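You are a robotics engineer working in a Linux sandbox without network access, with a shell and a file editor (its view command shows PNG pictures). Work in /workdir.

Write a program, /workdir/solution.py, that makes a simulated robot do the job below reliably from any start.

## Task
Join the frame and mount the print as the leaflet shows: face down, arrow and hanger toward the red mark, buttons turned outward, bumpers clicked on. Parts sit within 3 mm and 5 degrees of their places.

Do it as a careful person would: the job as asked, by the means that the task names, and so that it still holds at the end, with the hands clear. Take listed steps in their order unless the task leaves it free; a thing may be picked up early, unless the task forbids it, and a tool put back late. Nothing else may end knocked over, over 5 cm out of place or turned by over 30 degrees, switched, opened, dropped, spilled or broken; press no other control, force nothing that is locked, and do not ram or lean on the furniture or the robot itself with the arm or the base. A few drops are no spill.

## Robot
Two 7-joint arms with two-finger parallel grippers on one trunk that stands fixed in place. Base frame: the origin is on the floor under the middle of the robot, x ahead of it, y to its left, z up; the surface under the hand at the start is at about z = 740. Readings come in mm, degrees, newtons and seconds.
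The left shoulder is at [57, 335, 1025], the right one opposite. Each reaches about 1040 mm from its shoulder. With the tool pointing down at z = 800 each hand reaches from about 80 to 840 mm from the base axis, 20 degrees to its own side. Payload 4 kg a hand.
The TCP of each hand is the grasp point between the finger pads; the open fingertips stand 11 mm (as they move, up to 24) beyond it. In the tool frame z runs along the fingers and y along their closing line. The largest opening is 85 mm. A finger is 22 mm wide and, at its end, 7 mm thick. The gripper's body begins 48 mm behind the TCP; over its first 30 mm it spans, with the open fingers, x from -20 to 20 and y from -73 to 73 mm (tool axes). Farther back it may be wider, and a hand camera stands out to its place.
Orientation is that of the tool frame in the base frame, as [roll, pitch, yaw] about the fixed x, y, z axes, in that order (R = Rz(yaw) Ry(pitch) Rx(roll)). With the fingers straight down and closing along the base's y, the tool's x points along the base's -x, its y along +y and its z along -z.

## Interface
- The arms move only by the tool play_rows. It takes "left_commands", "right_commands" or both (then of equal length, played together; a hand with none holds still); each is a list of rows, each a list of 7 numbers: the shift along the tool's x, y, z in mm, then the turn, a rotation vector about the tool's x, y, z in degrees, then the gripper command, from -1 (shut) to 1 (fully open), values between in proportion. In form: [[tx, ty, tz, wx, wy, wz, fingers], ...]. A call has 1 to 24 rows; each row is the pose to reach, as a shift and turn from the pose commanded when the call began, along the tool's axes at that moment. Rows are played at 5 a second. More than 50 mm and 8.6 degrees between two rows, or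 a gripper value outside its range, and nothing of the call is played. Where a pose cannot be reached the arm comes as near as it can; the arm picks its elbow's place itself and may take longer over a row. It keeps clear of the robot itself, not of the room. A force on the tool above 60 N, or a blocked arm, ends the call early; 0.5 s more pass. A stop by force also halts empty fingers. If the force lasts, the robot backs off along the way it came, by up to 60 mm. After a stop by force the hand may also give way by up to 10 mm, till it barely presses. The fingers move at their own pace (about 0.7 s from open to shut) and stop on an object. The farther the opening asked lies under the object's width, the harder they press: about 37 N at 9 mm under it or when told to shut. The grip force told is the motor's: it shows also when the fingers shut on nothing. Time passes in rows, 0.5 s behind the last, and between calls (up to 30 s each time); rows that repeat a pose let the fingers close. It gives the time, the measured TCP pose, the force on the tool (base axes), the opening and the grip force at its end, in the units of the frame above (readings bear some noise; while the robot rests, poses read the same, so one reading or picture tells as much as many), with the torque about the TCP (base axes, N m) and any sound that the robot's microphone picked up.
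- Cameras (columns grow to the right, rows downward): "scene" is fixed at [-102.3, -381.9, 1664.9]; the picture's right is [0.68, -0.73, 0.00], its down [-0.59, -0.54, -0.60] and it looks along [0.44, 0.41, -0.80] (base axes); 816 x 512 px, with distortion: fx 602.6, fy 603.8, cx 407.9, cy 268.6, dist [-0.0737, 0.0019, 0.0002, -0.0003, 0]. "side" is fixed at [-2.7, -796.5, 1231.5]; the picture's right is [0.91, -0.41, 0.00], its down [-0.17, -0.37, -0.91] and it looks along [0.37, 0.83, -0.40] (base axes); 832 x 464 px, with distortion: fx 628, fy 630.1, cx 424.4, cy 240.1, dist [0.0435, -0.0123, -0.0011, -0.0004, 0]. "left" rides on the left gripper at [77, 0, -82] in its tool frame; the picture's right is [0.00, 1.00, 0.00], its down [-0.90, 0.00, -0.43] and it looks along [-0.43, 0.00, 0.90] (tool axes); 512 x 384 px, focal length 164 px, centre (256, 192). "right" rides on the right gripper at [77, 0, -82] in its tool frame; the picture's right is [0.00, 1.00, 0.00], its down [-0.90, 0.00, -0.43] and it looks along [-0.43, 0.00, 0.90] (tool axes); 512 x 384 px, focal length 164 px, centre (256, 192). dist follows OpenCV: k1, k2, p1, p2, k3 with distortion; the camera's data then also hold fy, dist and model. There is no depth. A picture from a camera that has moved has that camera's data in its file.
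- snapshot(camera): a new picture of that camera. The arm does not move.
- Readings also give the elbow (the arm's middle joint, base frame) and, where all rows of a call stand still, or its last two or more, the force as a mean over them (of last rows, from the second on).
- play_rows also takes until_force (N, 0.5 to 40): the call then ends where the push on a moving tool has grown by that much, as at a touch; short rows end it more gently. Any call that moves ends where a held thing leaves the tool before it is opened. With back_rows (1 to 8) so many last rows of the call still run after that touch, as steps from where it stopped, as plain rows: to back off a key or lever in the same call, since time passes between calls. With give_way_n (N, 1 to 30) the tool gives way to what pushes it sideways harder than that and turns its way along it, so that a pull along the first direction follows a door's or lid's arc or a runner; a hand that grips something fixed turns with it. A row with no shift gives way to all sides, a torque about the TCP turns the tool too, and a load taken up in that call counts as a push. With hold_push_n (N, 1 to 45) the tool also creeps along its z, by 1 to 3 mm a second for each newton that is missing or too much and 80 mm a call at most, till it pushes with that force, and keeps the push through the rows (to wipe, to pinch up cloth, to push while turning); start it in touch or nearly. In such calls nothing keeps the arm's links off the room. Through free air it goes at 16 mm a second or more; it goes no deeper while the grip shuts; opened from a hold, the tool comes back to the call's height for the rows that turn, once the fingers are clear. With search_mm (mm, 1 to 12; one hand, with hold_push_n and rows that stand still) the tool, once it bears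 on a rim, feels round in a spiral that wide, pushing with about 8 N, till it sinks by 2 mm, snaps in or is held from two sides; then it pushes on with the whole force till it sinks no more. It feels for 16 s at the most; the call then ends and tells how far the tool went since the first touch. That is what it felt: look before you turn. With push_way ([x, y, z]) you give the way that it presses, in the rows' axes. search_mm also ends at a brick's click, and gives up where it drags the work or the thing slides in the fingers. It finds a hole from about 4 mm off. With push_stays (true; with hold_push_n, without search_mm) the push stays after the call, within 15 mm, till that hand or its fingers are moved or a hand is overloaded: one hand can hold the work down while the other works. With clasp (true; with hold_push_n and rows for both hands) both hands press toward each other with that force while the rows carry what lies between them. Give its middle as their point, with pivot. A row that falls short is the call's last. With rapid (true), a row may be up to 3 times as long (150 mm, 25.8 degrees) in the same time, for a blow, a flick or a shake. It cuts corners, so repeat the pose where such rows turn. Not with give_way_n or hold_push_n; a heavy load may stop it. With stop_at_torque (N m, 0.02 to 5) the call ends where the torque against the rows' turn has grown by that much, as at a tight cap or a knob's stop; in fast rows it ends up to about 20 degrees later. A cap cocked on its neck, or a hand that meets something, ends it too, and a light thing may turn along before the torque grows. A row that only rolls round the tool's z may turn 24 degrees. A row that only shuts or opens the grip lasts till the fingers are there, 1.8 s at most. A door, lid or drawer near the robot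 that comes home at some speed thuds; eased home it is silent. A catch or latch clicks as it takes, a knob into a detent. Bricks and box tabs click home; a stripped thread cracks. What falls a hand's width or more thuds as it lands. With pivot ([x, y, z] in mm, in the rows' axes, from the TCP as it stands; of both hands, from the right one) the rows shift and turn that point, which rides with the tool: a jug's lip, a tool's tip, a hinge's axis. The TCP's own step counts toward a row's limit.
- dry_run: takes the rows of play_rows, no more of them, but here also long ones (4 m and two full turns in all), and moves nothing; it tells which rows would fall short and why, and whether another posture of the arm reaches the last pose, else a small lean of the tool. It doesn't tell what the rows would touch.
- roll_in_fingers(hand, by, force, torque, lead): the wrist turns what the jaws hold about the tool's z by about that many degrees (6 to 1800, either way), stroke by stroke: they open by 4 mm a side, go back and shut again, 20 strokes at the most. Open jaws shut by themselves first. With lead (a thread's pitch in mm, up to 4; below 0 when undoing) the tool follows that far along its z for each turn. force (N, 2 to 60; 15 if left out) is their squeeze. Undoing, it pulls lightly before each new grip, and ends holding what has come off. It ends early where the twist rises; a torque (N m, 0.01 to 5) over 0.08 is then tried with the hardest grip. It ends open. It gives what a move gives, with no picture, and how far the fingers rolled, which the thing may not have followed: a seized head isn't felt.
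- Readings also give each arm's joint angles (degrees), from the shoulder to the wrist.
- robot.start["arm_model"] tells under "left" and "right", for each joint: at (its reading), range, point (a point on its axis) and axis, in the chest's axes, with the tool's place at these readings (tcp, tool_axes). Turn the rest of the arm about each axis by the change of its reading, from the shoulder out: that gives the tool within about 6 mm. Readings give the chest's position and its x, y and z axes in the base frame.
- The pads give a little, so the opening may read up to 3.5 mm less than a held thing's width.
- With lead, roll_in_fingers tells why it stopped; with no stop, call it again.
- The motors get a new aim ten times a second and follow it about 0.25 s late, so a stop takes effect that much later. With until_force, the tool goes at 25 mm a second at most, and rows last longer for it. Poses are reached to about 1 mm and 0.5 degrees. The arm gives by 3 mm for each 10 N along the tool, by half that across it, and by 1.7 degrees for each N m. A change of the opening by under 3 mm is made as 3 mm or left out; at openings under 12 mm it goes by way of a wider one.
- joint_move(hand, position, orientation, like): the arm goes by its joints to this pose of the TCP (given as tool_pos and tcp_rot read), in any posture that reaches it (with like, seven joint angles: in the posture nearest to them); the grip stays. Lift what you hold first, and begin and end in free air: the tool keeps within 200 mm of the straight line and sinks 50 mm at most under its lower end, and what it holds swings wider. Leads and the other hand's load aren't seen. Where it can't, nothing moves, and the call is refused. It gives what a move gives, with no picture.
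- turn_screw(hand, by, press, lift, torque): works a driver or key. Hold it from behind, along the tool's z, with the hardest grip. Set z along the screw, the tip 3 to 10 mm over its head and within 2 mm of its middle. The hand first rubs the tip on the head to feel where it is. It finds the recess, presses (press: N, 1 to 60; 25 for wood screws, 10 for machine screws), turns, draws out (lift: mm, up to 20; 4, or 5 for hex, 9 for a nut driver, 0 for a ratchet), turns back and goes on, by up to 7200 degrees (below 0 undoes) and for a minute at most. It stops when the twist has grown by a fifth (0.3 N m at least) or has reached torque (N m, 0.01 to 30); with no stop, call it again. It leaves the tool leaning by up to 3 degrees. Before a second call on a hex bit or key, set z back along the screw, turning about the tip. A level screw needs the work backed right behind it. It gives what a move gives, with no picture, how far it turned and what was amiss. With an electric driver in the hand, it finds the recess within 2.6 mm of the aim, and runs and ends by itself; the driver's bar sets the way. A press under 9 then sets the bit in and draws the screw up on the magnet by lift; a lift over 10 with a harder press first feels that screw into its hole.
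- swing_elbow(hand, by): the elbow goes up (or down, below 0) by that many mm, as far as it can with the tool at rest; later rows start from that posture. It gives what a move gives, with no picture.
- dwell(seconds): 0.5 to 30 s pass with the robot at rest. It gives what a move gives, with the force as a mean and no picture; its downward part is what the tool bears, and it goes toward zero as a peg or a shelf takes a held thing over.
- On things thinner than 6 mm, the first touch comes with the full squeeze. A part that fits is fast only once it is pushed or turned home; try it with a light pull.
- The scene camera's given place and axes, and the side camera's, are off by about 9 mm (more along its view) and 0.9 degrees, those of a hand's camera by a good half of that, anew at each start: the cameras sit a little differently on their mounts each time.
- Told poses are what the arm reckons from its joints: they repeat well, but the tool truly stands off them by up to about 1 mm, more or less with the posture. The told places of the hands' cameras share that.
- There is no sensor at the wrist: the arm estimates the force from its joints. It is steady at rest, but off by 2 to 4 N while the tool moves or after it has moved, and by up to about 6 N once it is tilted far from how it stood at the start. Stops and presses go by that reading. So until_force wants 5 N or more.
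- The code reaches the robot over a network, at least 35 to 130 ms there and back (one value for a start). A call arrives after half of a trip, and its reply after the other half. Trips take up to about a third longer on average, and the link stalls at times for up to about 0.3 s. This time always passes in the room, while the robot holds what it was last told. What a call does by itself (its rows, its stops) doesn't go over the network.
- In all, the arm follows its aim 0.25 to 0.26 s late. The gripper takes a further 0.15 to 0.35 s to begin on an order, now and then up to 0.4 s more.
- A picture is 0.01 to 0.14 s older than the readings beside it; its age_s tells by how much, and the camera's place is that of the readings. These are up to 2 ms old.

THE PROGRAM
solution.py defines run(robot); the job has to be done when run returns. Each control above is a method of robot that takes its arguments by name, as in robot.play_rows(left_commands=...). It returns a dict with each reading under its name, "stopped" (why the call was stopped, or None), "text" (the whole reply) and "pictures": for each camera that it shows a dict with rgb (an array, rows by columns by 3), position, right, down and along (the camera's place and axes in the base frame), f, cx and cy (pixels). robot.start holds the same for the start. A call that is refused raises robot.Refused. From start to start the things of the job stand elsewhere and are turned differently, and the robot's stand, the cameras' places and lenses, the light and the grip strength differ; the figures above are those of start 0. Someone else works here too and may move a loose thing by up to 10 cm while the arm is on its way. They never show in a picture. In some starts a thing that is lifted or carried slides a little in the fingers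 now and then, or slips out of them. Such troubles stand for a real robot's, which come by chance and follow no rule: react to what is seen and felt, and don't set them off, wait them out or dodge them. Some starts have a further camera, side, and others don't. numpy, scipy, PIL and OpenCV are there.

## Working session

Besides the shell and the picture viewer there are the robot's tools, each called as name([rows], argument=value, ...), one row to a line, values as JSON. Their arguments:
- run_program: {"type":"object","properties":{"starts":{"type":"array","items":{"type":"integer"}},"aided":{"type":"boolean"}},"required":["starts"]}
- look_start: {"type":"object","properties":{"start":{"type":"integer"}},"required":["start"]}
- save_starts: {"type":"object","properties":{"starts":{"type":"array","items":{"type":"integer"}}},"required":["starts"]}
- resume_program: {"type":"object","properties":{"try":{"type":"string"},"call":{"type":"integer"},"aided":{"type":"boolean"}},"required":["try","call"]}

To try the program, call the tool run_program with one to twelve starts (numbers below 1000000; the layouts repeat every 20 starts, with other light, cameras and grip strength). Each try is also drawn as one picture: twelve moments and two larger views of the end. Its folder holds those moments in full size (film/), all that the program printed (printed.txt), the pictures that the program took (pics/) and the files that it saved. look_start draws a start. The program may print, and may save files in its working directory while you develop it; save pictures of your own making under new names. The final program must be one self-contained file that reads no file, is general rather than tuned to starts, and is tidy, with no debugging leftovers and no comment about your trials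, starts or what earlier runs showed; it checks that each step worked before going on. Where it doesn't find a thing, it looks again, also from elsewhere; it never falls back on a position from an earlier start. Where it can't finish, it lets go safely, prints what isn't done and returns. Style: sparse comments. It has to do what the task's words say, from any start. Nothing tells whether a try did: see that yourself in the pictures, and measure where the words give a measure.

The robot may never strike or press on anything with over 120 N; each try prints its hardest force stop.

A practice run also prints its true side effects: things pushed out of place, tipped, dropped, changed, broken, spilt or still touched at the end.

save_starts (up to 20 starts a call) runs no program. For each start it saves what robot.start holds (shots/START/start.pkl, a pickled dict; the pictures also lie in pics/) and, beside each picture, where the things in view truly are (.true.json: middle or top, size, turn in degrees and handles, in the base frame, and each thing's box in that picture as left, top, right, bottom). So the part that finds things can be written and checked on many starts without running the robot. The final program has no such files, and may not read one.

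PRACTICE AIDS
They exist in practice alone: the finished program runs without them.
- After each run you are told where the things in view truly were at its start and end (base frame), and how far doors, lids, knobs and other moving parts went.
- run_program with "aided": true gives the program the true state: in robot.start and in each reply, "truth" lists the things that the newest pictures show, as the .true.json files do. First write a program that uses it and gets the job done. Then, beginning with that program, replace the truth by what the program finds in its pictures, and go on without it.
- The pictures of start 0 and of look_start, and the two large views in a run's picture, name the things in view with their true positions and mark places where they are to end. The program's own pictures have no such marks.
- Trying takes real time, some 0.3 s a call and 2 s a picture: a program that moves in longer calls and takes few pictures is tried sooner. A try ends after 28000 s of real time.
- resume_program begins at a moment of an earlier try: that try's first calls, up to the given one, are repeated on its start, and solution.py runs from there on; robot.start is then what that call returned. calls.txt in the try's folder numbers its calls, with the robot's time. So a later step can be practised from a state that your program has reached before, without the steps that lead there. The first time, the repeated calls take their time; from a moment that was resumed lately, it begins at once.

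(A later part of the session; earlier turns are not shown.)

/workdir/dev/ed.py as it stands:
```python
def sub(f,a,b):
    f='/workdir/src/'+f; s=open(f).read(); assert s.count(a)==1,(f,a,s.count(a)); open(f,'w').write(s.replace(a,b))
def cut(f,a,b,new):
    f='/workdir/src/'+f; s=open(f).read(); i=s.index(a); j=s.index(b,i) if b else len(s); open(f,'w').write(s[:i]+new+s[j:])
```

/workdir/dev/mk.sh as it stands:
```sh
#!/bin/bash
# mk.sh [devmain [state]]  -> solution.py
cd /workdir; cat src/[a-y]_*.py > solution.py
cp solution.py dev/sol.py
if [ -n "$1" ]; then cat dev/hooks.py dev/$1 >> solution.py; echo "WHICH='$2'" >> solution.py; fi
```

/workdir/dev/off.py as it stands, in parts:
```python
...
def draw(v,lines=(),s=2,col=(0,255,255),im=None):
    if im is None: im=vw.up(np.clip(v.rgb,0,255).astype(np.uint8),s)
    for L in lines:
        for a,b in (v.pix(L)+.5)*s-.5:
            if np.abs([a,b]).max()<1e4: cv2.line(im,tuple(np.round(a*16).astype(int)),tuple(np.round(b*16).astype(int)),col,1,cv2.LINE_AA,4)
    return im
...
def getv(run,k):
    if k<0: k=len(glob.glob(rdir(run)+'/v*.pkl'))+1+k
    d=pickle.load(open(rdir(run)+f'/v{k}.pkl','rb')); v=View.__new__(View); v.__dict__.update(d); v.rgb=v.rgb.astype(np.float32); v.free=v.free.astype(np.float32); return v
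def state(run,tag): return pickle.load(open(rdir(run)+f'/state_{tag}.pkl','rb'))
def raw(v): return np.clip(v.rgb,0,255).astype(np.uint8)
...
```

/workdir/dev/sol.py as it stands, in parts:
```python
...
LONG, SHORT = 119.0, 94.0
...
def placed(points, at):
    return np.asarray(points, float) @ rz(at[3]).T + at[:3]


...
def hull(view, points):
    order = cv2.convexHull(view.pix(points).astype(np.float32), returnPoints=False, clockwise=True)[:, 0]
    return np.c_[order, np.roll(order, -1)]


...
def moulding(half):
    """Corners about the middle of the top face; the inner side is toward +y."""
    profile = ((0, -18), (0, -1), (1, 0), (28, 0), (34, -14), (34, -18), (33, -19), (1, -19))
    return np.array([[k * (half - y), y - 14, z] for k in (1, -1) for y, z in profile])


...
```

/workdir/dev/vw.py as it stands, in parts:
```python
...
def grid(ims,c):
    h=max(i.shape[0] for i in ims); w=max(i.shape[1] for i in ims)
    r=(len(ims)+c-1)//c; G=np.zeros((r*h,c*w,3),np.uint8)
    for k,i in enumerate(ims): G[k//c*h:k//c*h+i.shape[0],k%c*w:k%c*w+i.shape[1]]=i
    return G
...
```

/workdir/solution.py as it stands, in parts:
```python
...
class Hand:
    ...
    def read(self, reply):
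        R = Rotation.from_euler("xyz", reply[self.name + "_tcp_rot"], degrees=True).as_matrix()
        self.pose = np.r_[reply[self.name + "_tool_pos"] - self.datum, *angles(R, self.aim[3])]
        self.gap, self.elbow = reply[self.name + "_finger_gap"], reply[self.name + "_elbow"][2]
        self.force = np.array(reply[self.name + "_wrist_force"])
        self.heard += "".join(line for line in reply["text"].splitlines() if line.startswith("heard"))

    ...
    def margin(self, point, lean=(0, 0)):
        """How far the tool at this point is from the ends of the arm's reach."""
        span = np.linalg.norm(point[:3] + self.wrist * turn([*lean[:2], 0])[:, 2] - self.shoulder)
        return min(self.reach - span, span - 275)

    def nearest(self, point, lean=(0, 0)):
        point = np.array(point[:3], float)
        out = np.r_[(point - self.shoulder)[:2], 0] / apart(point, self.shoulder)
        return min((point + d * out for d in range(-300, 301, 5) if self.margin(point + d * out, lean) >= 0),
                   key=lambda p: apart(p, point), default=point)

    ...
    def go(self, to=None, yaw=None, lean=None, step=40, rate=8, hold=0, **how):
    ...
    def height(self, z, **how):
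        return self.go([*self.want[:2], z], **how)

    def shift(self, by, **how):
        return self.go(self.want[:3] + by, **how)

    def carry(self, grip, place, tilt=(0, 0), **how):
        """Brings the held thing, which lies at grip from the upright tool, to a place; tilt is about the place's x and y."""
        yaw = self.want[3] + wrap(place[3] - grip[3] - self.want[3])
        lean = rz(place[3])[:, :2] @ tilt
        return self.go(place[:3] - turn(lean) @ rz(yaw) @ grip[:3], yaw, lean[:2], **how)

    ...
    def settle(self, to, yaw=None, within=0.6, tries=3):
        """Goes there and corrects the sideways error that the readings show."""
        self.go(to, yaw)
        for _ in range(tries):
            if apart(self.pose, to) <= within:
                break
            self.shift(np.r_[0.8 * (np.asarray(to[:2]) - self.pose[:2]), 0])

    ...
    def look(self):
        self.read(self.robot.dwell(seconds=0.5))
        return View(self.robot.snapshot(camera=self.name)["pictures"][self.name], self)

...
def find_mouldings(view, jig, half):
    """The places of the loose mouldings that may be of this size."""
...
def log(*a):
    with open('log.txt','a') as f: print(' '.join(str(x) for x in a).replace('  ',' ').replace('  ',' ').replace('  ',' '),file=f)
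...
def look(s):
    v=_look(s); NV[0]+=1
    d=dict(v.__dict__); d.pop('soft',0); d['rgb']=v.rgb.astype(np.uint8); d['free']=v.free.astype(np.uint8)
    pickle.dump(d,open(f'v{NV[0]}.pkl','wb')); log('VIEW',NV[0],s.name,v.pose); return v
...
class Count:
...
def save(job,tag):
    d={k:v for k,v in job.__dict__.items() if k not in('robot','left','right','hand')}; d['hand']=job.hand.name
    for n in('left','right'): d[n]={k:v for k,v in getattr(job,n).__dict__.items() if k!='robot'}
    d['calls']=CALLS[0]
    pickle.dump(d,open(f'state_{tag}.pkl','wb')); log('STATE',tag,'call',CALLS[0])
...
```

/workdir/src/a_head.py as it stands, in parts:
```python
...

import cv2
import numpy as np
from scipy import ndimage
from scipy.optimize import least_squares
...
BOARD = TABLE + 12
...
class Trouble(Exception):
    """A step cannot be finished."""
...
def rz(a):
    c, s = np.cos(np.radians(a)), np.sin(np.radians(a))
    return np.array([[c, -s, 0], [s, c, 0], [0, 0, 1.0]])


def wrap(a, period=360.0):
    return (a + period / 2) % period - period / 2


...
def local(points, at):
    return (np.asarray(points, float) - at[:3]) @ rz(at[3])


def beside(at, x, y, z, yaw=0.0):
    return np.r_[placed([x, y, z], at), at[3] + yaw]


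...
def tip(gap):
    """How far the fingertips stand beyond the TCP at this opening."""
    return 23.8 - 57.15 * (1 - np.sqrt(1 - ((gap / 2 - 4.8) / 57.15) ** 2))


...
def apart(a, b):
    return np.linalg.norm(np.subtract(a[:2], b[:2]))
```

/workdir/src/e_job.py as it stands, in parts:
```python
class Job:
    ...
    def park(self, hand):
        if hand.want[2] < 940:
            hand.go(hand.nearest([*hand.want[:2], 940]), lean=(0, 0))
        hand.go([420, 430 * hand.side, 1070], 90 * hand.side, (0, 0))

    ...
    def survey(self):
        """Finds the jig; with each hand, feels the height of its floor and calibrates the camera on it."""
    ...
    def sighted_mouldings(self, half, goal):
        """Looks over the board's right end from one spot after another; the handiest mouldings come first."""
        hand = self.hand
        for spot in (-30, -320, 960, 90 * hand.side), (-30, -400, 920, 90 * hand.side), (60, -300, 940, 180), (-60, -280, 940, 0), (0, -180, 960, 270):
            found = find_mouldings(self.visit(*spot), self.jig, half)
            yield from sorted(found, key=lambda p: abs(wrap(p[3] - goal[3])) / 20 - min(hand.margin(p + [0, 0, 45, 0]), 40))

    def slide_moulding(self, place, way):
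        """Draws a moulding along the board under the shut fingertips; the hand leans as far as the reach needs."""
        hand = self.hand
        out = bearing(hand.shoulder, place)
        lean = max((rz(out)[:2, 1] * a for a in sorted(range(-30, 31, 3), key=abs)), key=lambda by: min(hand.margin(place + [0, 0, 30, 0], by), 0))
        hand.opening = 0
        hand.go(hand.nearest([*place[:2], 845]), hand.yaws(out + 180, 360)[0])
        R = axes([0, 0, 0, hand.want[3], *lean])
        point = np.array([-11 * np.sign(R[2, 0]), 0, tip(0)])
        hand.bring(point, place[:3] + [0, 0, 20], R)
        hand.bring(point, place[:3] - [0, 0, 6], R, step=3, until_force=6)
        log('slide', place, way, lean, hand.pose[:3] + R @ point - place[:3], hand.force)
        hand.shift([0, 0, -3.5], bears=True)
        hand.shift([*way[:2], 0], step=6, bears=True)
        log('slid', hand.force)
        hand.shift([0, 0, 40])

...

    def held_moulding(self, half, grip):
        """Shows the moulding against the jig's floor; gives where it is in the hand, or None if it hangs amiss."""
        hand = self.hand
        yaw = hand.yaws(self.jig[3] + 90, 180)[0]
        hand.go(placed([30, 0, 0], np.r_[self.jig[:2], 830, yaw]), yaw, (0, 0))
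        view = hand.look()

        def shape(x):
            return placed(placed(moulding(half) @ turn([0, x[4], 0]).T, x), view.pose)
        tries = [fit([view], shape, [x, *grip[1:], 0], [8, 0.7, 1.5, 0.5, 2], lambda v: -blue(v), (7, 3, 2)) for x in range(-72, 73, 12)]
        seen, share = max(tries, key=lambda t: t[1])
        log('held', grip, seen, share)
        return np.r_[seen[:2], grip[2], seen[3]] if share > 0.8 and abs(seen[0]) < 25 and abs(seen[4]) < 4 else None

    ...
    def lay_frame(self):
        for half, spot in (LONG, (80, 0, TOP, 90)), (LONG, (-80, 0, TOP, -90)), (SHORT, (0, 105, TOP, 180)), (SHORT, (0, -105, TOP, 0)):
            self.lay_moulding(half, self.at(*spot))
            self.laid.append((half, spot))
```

```bash
cd /workdir/dev; python3 - <<'E'
from ed import *
cut('e_job.py','    def slide_moulding','    def held_moulding','''    def draw_near(self, place):
        """Slides a moulding to where the upright hand can take it; the grip is off its middle and leans as the reach needs."""
        hand = self.hand
        holds = sorted(product(range(-50, 51, 25), range(-15, 16, 5), range(-20, 21, 5)), key=lambda h: np.abs(h) @ [1, 12, 5])
        x, *tilt = max(holds, key=lambda h: min(hand.margin(beside(place, h[0], 0, 15), rz(place[3])[:2, :2] @ h[1:]), -10))
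        tips = np.array([0, 0, -tip(28), 180 * np.round((place[3] - hand.want[3]) / 180)])
        hand.opening = 46
        hand.carry(tips, beside(place, x, 0, 25), tilt)
        hand.carry(tips, beside(place, x, 0, -8), tilt, step=3, until_force=8)
        if hand.grip(0) > 20:
            hand.shift([*(hand.nearest(place + [0, 0, 30, 0]) - place[:3])[:2], 1], step=5, until_force=15)
        log('slid', x, tilt, hand.gap, hand.force)
        hand.grip(46)
        hand.shift([0, 0, 45])

    def lift_moulding(self, place, yaw):
        """Gives the moulding's place from the tool, or None. Beside a neighbour the fingers go down less open."""
        hand = self.hand
        for hand.opening in 42, 33:
            hand.settle([*place[:2], place[2] + tip(42) + 6], yaw)
            if not hand.height(BOARD + 7.5 + tip(28), step=4, until_force=8):
                break
        held = hand.pose[2] - tip(28) < place[2] - 6 and 23 < hand.grip(0) < 30
        grip = np.r_[local(place[:3], hand.pose), wrap(place[3] - hand.pose[3])]
        if held:
            self.origin = place
        else:
            hand.grip(36)
        hand.height(830)
        return grip if held else None

    def take_moulding(self, half, goal):
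        """Lifts a moulding; gives its place from the tool, and the tool's yaw at the goal."""
        hand = self.hand
        for place in self.sighted_mouldings(half, goal):
            for _ in range(5):
                swing = wrap(goal[3] - place[3])
                plans = [(place[3] + 180 * k, place[3] + 180 * k + s) for k in range(-4, 5) for s in (swing, swing - 360, swing + 360)]
                start, end = min(plans, key=lambda p: max(map(hand.twist, p)) + 0.1 * abs(p[0] - p[1]))
                hand.opening = 85
                hand.go(hand.nearest([*place[:2], 840]), start, (0, 0))
                before, place = place, min(find_mouldings(hand.look(), self.jig, half), key=lambda p: apart(p, place), default=None)
                log('moulding', before, place)
                if place is None:
                    break
                if apart(place, before) > 8 or abs(wrap(place[3] - before[3])) > 5:
                    continue
                if hand.margin(place + [0, 0, 45, 0]) < -15:
                    self.draw_near(place)
                    continue
                grip = self.lift_moulding(place, start + wrap(place[3] - start, 180))
                if grip is not None:
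                    return grip, end + wrap(place[3] - before[3])
        raise Trouble("a moulding was not found")

''')
sub('a_head.py','''partial

import cv2''','''partial
from itertools import product

import cv2''')
sub('e_job.py','''        for hand.opening in 42, 33:
            hand.settle([*place[:2], place[2] + tip(42) + 6], yaw)
''','''        for opening in 42, 33:
            hand.opening = opening
            hand.settle([*place[:2], place[2] + tip(42) + 6], yaw)
''')
E
cat > t6.py <<'E'
def run(robot):
    job=Job(Count(robot)); job.survey(); save(job,9); job.lay_frame(); save(job,8); job.park(job.hand)
E
./mk.sh t6.py; python3 -c "import ast;ast.parse(open('../solution.py').read())"
```

```text
(no output)
```

run_program(starts=[31,29,35,26])

```text
start 31: the program ran to its end; ended at 276 s after 185 calls; force stops 0; side effects: none; picture: runs/043_start31/film.png
truly, at the start (base frame, mm): long moulding middle [515.0, -250.0, 761.0], turned -90.0 degrees; long moulding middle [355.0, -250.0, 761.0], turned -90.0 degrees; short moulding middle [435.0, -250.0, 761.0], turned -90.0 degrees; short moulding middle [249.0, -316.0, 761.0], turned -56.0 degrees; butterfly key middle [426.0, -105.0, 758.0], turned 38.0 degrees; butterfly key middle [279.0, 206.0, 758.0], turned -174.0 degrees; butterfly key middle [277.0, 71.0, 758.0], turned 27.0 degrees; butterfly key middle [256.0, -108.0, 758.0], turned 174.0 degrees; acrylic sheet middle [252.0, 345.0, 817.0], turned -90.0 degrees; large window mount middle [338.0, 345.0, 817.0], turned -90.0 degrees; river print middle [423.0, 345.0, 817.0], turned 90.0 degrees; buttoned back middle [508.0, 345.0, 817.0], turned -90.0 degrees; wall bumper middle [284.0, 151.0, 757.0],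 turned 9.0 degrees; wall bumper middle [287.0, 7.0, 757.0], turned -49.0 degrees; upper right frame button middle [504.0, 303.0, 871.0], turned to -0.0 degrees (shut 90.0, open 0.0); right frame button middle [505.0, 266.0, 815.0], turned to 0.0 degrees (shut 90.0, open 0.0)
truly, at the end (base frame, mm): long moulding middle [494.0, 51.0, 771.0], turned 90.0 degrees; long moulding middle [340.0, 51.0, 771.0], turned -90.0 degrees; short moulding middle [417.0, 152.0, 771.0], turned -180.0 degrees; short moulding middle [417.0, -50.0, 771.0], turned 0.0 degrees; butterfly key middle [426.0, -105.0, 758.0], turned 38.0 degrees; butterfly key middle [279.0, 206.0, 758.0], turned -174.0 degrees; butterfly key middle [277.0, 71.0, 758.0], turned 27.0 degrees; butterfly key middle [256.0, -108.0, 758.0], turned 174.0 degrees; acrylic sheet middle [252.0, 345.0, 817.0], turned -90.0 degrees; large window mount middle [338.0, 345.0, 817.0], turned -90.0 degrees; river print middle [423.0, 345.0, 817.0], turned 90.0 degrees; buttoned back middle [507.0, 345.0, 817.0], turned -90.0 degrees; wall bumper middle [284.0, 151.0, 757.0], turned 9.0 degrees; wall bumper middle [287.0, 7.0, 757.0], turned -49.0 degrees; upper left frame button middle [503.0, 383.0, 871.0], turned to -0.0 degrees (shut 90.0, open 0.0); upper right frame button middle [503.0, 303.0, 871.0], turned to -0.0 degrees (shut 90.0, open 0.0)
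truly, parts that move: upper right frame button turns from 90 (shut) to 0 (open) degrees: -0 at the start, -0 to -0 on the way, -0 at the end; right frame button turns from 90 (shut) to 0 (open) degrees: 0 at the start, 0 to 0 on the way, 0 at the end; upper left frame button turns from 90 (shut) to 0 (open) degrees: -0 at the start, -0 to -0 on the way, -0 at the end

start 29: the program ran to its end; ended at 290 s after 197 calls; force stops 0; side effects: none; picture: runs/043_start29/film.png
truly, at the start (base frame, mm): long moulding middle [527.0, -314.0, 761.0], turned -85.0 degrees; long moulding middle [355.0, -250.0, 761.0], turned -90.0 degrees; short moulding middle [402.0, -298.0, 761.0], turned -90.0 degrees; short moulding middle [275.0, -250.0, 761.0], turned -90.0 degrees; butterfly key middle [265.0, 146.0, 758.0], turned 31.0 degrees; butterfly key middle [286.0, 111.0, 758.0], turned 103.0 degrees; butterfly key middle [282.0, -28.0, 758.0], turned -7.0 degrees; butterfly key middle [285.0, 47.0, 758.0], turned -70.0 degrees; acrylic sheet middle [252.0, 345.0, 817.0], turned -90.0 degrees; large window mount middle [338.0, 345.0, 817.0], turned -90.0 degrees; river print middle [423.0, 345.0, 817.0], turned 90.0 degrees; buttoned back middle [507.0, 345.0, 817.0], turned -90.0 degrees; wall bumper middle [263.0, -102.0, 757.0], turned 172.0 degrees; wall bumper middle [252.0, 25.0, 757.0], turned -90.0 degrees; upper right frame button middle [504.0, 303.0, 871.0], turned to -0.0 degrees (shut 90.0, open 0.0); right frame button middle [505.0, 266.0, 815.0], turned to -0.0 degrees (shut 90.0, open 0.0)
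truly, at the end (base frame, mm): long moulding middle [494.0, 51.0, 771.0], turned 90.0 degrees; long moulding middle [340.0, 50.0, 771.0], turned -90.0 degrees; short moulding middle [417.0, 152.0, 771.0], turned -180.0 degrees; short moulding middle [418.0, -51.0, 771.0], turned 0.0 degrees; butterfly key middle [265.0, 146.0, 758.0], turned 31.0 degrees; butterfly key middle [286.0, 111.0, 758.0], turned 103.0 degrees; butterfly key middle [282.0, -28.0, 758.0], turned -7.0 degrees; butterfly key middle [285.0, 47.0, 758.0], turned -70.0 degrees; acrylic sheet middle [252.0, 345.0, 817.0], turned -90.0 degrees; large window mount middle [338.0, 345.0, 817.0], turned -90.0 degrees; river print middle [423.0, 345.0, 817.0], turned 90.0 degrees; buttoned back middle [507.0, 345.0, 817.0], turned -90.0 degrees; wall bumper middle [263.0, -102.0, 757.0], turned 172.0 degrees; wall bumper middle [252.0, 25.0, 757.0], turned -90.0 degrees; upper left frame button middle [503.0, 383.0, 871.0], turned to -0.0 degrees (shut 90.0, open 0.0); upper right frame button middle [503.0, 303.0, 871.0], turned to -0.0 degrees (shut 90.0, open 0.0)
truly, parts that move: upper right frame button turns from 90 (shut) to 0 (open) degrees: -0 at the start, -0 to -0 on the way, -0 at the end; right frame button turns from 90 (shut) to 0 (open) degrees: -0 at the start, -0 to -0 on the way, 0 at the end; upper left frame button turns from 90 (shut) to 0 (open) degrees: -0 at the start, -0 to -0 on the way, -0 at the end; left frame button turns from 90 (shut) to 0 (open) degrees: 0 at the start, 0 to 0 on the way, 0 at the end

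start 35: the program crashed; ended at 181 s after 132 calls; force stops 0; side effects: none; picture: runs/043_start35/film.png
truly, at the start (base frame, mm): long moulding middle [569.0, -258.0, 760.0], turned 77.0 degrees; long moulding middle [355.0, -200.0, 761.0], turned -90.0 degrees; short moulding middle [408.0, -148.0, 761.0], turned 91.0 degrees; short moulding middle [269.0, -289.0, 761.0], turned 65.0 degrees; butterfly key middle [331.0, 259.0, 758.0], turned 0.0 degrees; butterfly key middle [279.0, 186.0, 758.0], turned -25.0 degrees; butterfly key middle [268.0, 16.0, 758.0], turned 50.0 degrees; butterfly key middle [550.0, 13.0, 758.0], turned 10.0 degrees; acrylic sheet middle [252.0, 395.0, 817.0], turned -90.0 degrees; large window mount middle [338.0, 395.0, 817.0], turned -90.0 degrees; river print middle [423.0, 395.0, 817.0], turned 90.0 degrees; buttoned back middle [508.0, 395.0, 817.0], turned -90.0 degrees; wall bumper middle [260.0, 155.0, 757.0], turned 27.0 degrees; wall bumper middle [264.0, 91.0, 757.0], turned 163.0 degrees; upper right frame button middle [504.0, 353.0, 871.0], turned to -0.0 degrees (shut 90.0, open 0.0); right frame button middle [505.0, 316.0, 815.0], turned to -0.0 degrees (shut 90.0, open 0.0)
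truly, at the end (base frame, mm): long moulding middle [633.0, -289.0, 749.0], turned 46.0 degrees; long moulding middle [495.0, 101.0, 771.0], turned 90.0 degrees; short moulding middle [408.0, -148.0, 761.0], turned 91.0 degrees; short moulding middle [269.0, -289.0, 761.0], turned 65.0 degrees; butterfly key middle [331.0, 259.0, 758.0], turned 0.0 degrees; butterfly key middle [279.0, 186.0, 758.0], turned -25.0 degrees; butterfly key middle [268.0, 16.0, 758.0], turned 50.0 degrees; butterfly key middle [550.0, 13.0, 758.0], turned 10.0 degrees; acrylic sheet middle [252.0, 395.0, 817.0], turned -90.0 degrees; large window mount middle [338.0, 395.0, 817.0], turned -90.0 degrees; river print middle [423.0, 395.0, 817.0], turned 90.0 degrees; buttoned back middle [507.0, 395.0, 817.0], turned -90.0 degrees; wall bumper middle [260.0, 155.0, 757.0], turned 27.0 degrees; wall bumper middle [264.0, 91.0, 757.0], turned 163.0 degrees; upper left frame button middle [504.0, 433.0, 871.0], turned to -0.0 degrees (shut 90.0, open 0.0); upper right frame button middle [504.0, 353.0, 871.0], turned to -0.0 degrees (shut 90.0, open 0.0)
truly, parts that move: upper right frame button turns from 90 (shut) to 0 (open) degrees: -0 at the start, -0 to -0 on the way, -0 at the end; right frame button turns from 90 (shut) to 0 (open) degrees: -0 at the start, -0 to -0 on the way, 0 at the end; upper left frame button turns from 90 (shut) to 0 (open) degrees: -0 at the start, -0 to -0 on the way, -0 at the end
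Traceback (most recent call last):
  File "solution.py", line 1503, in run
    job=Job(Count(robot)); job.survey(); save(job,9); job.lay_frame(); save(job,8); job.park(job.hand)
                                                      ~~~~~~~~~~~~~^^
  File "solution.py", line 1035, in lay_frame
    self.lay_moulding(half, self.at(*spot))
    ~~~~~~~~~~~~~~~~~^^^^^^^^^^^^^^^^^^^^^^
  File "solution.py", line 1013, in lay_moulding
    grip, yaw = self.take_moulding(half, goal)
                ~~~~~~~~~~~~~~~~~~^^^^^^^^^^^^
  File "solution.py", line 935, in take_moulding
    raise Trouble("a moulding was not found")
<run_path>.Trouble: a moulding was not found

start 26: the program ran to its end; ended at 309 s after 203 calls; force stops 0; side effects: none; picture: runs/043_start26/film.png
truly, at the start (base frame, mm): long moulding middle [565.0, -350.0, 761.0], turned -90.0 degrees; long moulding middle [405.0, -350.0, 761.0], turned -90.0 degrees; short moulding middle [487.0, -448.0, 761.0], turned 89.0 degrees; short moulding middle [281.0, -281.0, 761.0], turned 102.0 degrees; butterfly key middle [310.0, 96.0, 758.0], turned -23.0 degrees; butterfly key middle [324.0, 26.0, 758.0], turned -63.0 degrees; butterfly key middle [333.0, -62.0, 758.0], turned 3.0 degrees; butterfly key middle [589.0, -207.0, 758.0], turned -127.0 degrees; acrylic sheet middle [302.0, 245.0, 817.0], turned -90.0 degrees; large window mount middle [388.0, 245.0, 817.0], turned -90.0 degrees; river print middle [473.0, 245.0, 817.0], turned 90.0 degrees; buttoned back middle [557.0, 245.0, 817.0], turned -90.0 degrees; wall bumper middle [339.0, -117.0, 757.0], turned 174.0 degrees; wall bumper middle [302.0, -8.0, 757.0], turned 0.0 degrees; upper right frame button middle [554.0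, 203.0, 871.0], turned to -0.0 degrees (shut 90.0, open 0.0); right frame button middle [555.0, 166.0, 815.0], turned to 0.0 degrees (shut 90.0, open 0.0)
truly, at the end (base frame, mm): long moulding middle [545.0, -49.0, 771.0], turned 90.0 degrees; long moulding middle [390.0, -50.0, 771.0], turned -90.0 degrees; short moulding middle [467.0, 52.0, 771.0], turned -180.0 degrees; short moulding middle [468.0, -151.0, 771.0], turned 0.0 degrees; butterfly key middle [310.0, 96.0, 758.0], turned -23.0 degrees; butterfly key middle [324.0, 26.0, 758.0], turned -63.0 degrees; butterfly key middle [333.0, -62.0, 758.0], turned 3.0 degrees; butterfly key middle [589.0, -207.0, 758.0], turned -127.0 degrees; acrylic sheet middle [302.0, 245.0, 817.0], turned -90.0 degrees; large window mount middle [388.0, 245.0, 817.0], turned -90.0 degrees; river print middle [473.0, 245.0, 817.0], turned 90.0 degrees; buttoned back middle [557.0, 245.0, 817.0], turned -90.0 degrees; wall bumper middle [339.0, -117.0, 757.0], turned 174.0 degrees; wall bumper middle [302.0, -8.0, 757.0], turned 0.0 degrees; upper left frame button middle [553.0, 283.0, 871.0], turned to -0.0 degrees (shut 90.0, open 0.0); left frame button middle [554.0, 324.0, 819.0], turned to 0.0 degrees (shut 90.0, open 0.0)
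truly, parts that move: upper right frame button turns from 90 (shut) to 0 (open) degrees: -0 at the start, -0 to -0 on the way, -0 at the end; right frame button turns from 90 (shut) to 0 (open) degrees: 0 at the start, 0 to 0 on the way, 0 at the end; upper left frame button turns from 90 (shut) to 0 (open) degrees: -0 at the start, -0 to -0 on the way, -0 at the end; left frame button turns from 90 (shut) to 0 (open) degrees: 0 at the start, 0 to 0 on the way, 0 at the end
```

```bash
cd /workdir; for r in runs/043_*; do echo $r; grep -E "^(slid|held|felt|!!|STATE)|out of reach" $r/log.txt | cut -c1-130 | tail -n +4 | tail -7; grep -A12 "^slid" $r/log.txt | grep ^moulding | head -2; done
```

```text
runs/043_start26
felt 0.09999999999990905
held [ -0.33 0.71 -11.6 179.91] [ -0.76 0.22 -10.7 180.01 -0.34] 1.0
felt 0.0
slid 0 [5, 5] 28.4 [-0.5 -1.1 1.4]
held [ -0.28 0.07 -11.7 179.87] [ -0.66 -0.21 -14.54 180.08 -0.94] 0.9797297297297297
felt 0.0
STATE 8 call 201
moulding [ 284.02 -281.21 771. 102.3 ] [ 317.14 -272.94 771. 102.14]
moulding [ 317.14 -272.94 771. 102.14] [ 317.01 -272.71 771. 102.07]
runs/043_start29
felt -0.2999999999999545
held [ -0.45 0.23 -12.3 0.01] [ 0.03 0.39 -14.4 -0.18 0.98] 0.968944099378882
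felt -0.1999999999999318
slid -50 [0, -5] 27.9 [ 1.1 -1. -1.4]
held [ -0.03 0.55 -11.1 -179.93] [ 0.51 0.43 -10.16 -179.88 0.29] 0.9751552795031055
felt -0.2999999999999545
STATE 8 call 195
moulding [ 271.45 -249.61 771. -89.99] [ 308.06 -235.01 771. 270.14]
moulding [ 308.06 -235.01 771. 270.14] [ 308.05 -234.93 771. 270.37]
runs/043_start31
felt -0.1999999999999318
held [ -0.54 0.04 -11.4 -0.15] [ 0.6 0.06 -10.68 -0.2 -0.01] 0.9803921568627451
felt 0.10000000000002274
slid 25 [0, 20] 28.0 [-1.1 0.8 1.3]
held [ -0.05 0.04 -11.6 179.78] [ -0.08 0.86 -10.86 179.76 1.01] 0.935064935064935
felt -0.10000000000002274
STATE 8 call 183
moulding [ 246.06 -317.7 771. 304.4 ] [ 321.12 -312.58 771. 303.96]
moulding [ 321.12 -312.58 771. 303.96] [ 321.1 -311.96 771. -56.02]
runs/043_start35
held [ -0.26 0.08 -11.5 -179.77] [ 0.71 0.46 -10.45 -179.93 -0.18] 0.9323671497584541
felt 0.0
```

```bash
cd /workdir/dev; sed -n '/STATE 9/,$p' ../runs/043_start35/log.txt | grep -E "VIEW|^moulding|TOUCH|!!|heard" | cut -c1-150; python3 - <<'E'
from off import *
jig=state((43,35),9)['jig']; ims=[]
for k in (18,19,20,22,23,24,25,26):
    v=getv((43,35),k); im=raw(v).copy(); cv2.putText(im,str(k),(5,20),0,.7,(255,255,0))
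    for p in find_mouldings(v,jig,LONG):
        P=placed(moulding(LONG),p); draw(v,[P[hull(v,P)]],1,(0,255,255),im)
    ims.append(im)
vw.save('a',vw.grid(ims,4))
E
```

```text
VIEW 18 right [ 387.43 -220.5 959.1 -89.9 -0. 0. ]
VIEW 19 right [ 571.53 -238.47 839.43 -100.6 -0.06 0.21]
moulding [ 571.31 -238.22 771. -100.75] [ 572.64 -258.3 771. 77.78]
VIEW 20 right [ 572.69 -258.72 839.4 -102. 0. 0. ]
moulding [ 572.64 -258.3 771. 77.78] [ 572.46 -261.25 771. 77.68]
VIEW 21 right [ 572.81 -261.13 839.2 -102.4 -0.02 -0.1 ]
moulding [ 572.46 -261.25 771. 77.68] [ 351.27 -236.74 771. 89.48]
VIEW 22 right [ 351.57 -236.89 838.7 -90.8 -0. -0.1 ]
moulding [ 351.27 -236.74 771. 89.48] [ 352.3 -199.57 771. -89.99]
VIEW 23 right [ 353.17 -199.6 839.1 -269.9 -0. 0. ]
moulding [ 352.3 -199.57 771. -89.99] [ 352.02 -200.76 771. -90.07]
VIEW 24 right [ 417.42 130.2 829. -269.9 -0. 0.1 ]
#113 r [497.57 99.89 797.6 -90.07 0. 0. ] err [-0.17 -0.19 7. -0.13 -0.1 -0.3 ] gap 0.0 F [0.4 0.7 1.3] T [-0.29 0.2 0.03] {'until_force': 9} TOUCH q 
VIEW 25 right [ 388.88 -219.94 959.53 -90.1 -0.1 0.2 ]
VIEW 26 right [ 388.98 -299.54 919.93 -90.1 -0.1 0.2 ]
VIEW 27 right [ 478.26 -200. 939.53 -179.7 -0. 0.1 ]
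VIEW 28 right [ 304.84 -309.34 839.4 -114.3 -0.04 -0.09]
moulding [ 259.44 -313.78 771. 65.86] None
VIEW 29 right [ 358.34 -180.54 939.33 -0. -0.1 -0.1 ]
VIEW 30 right [417.94 -80.4 959.3 -89.8 -0. 0.3 ]
```

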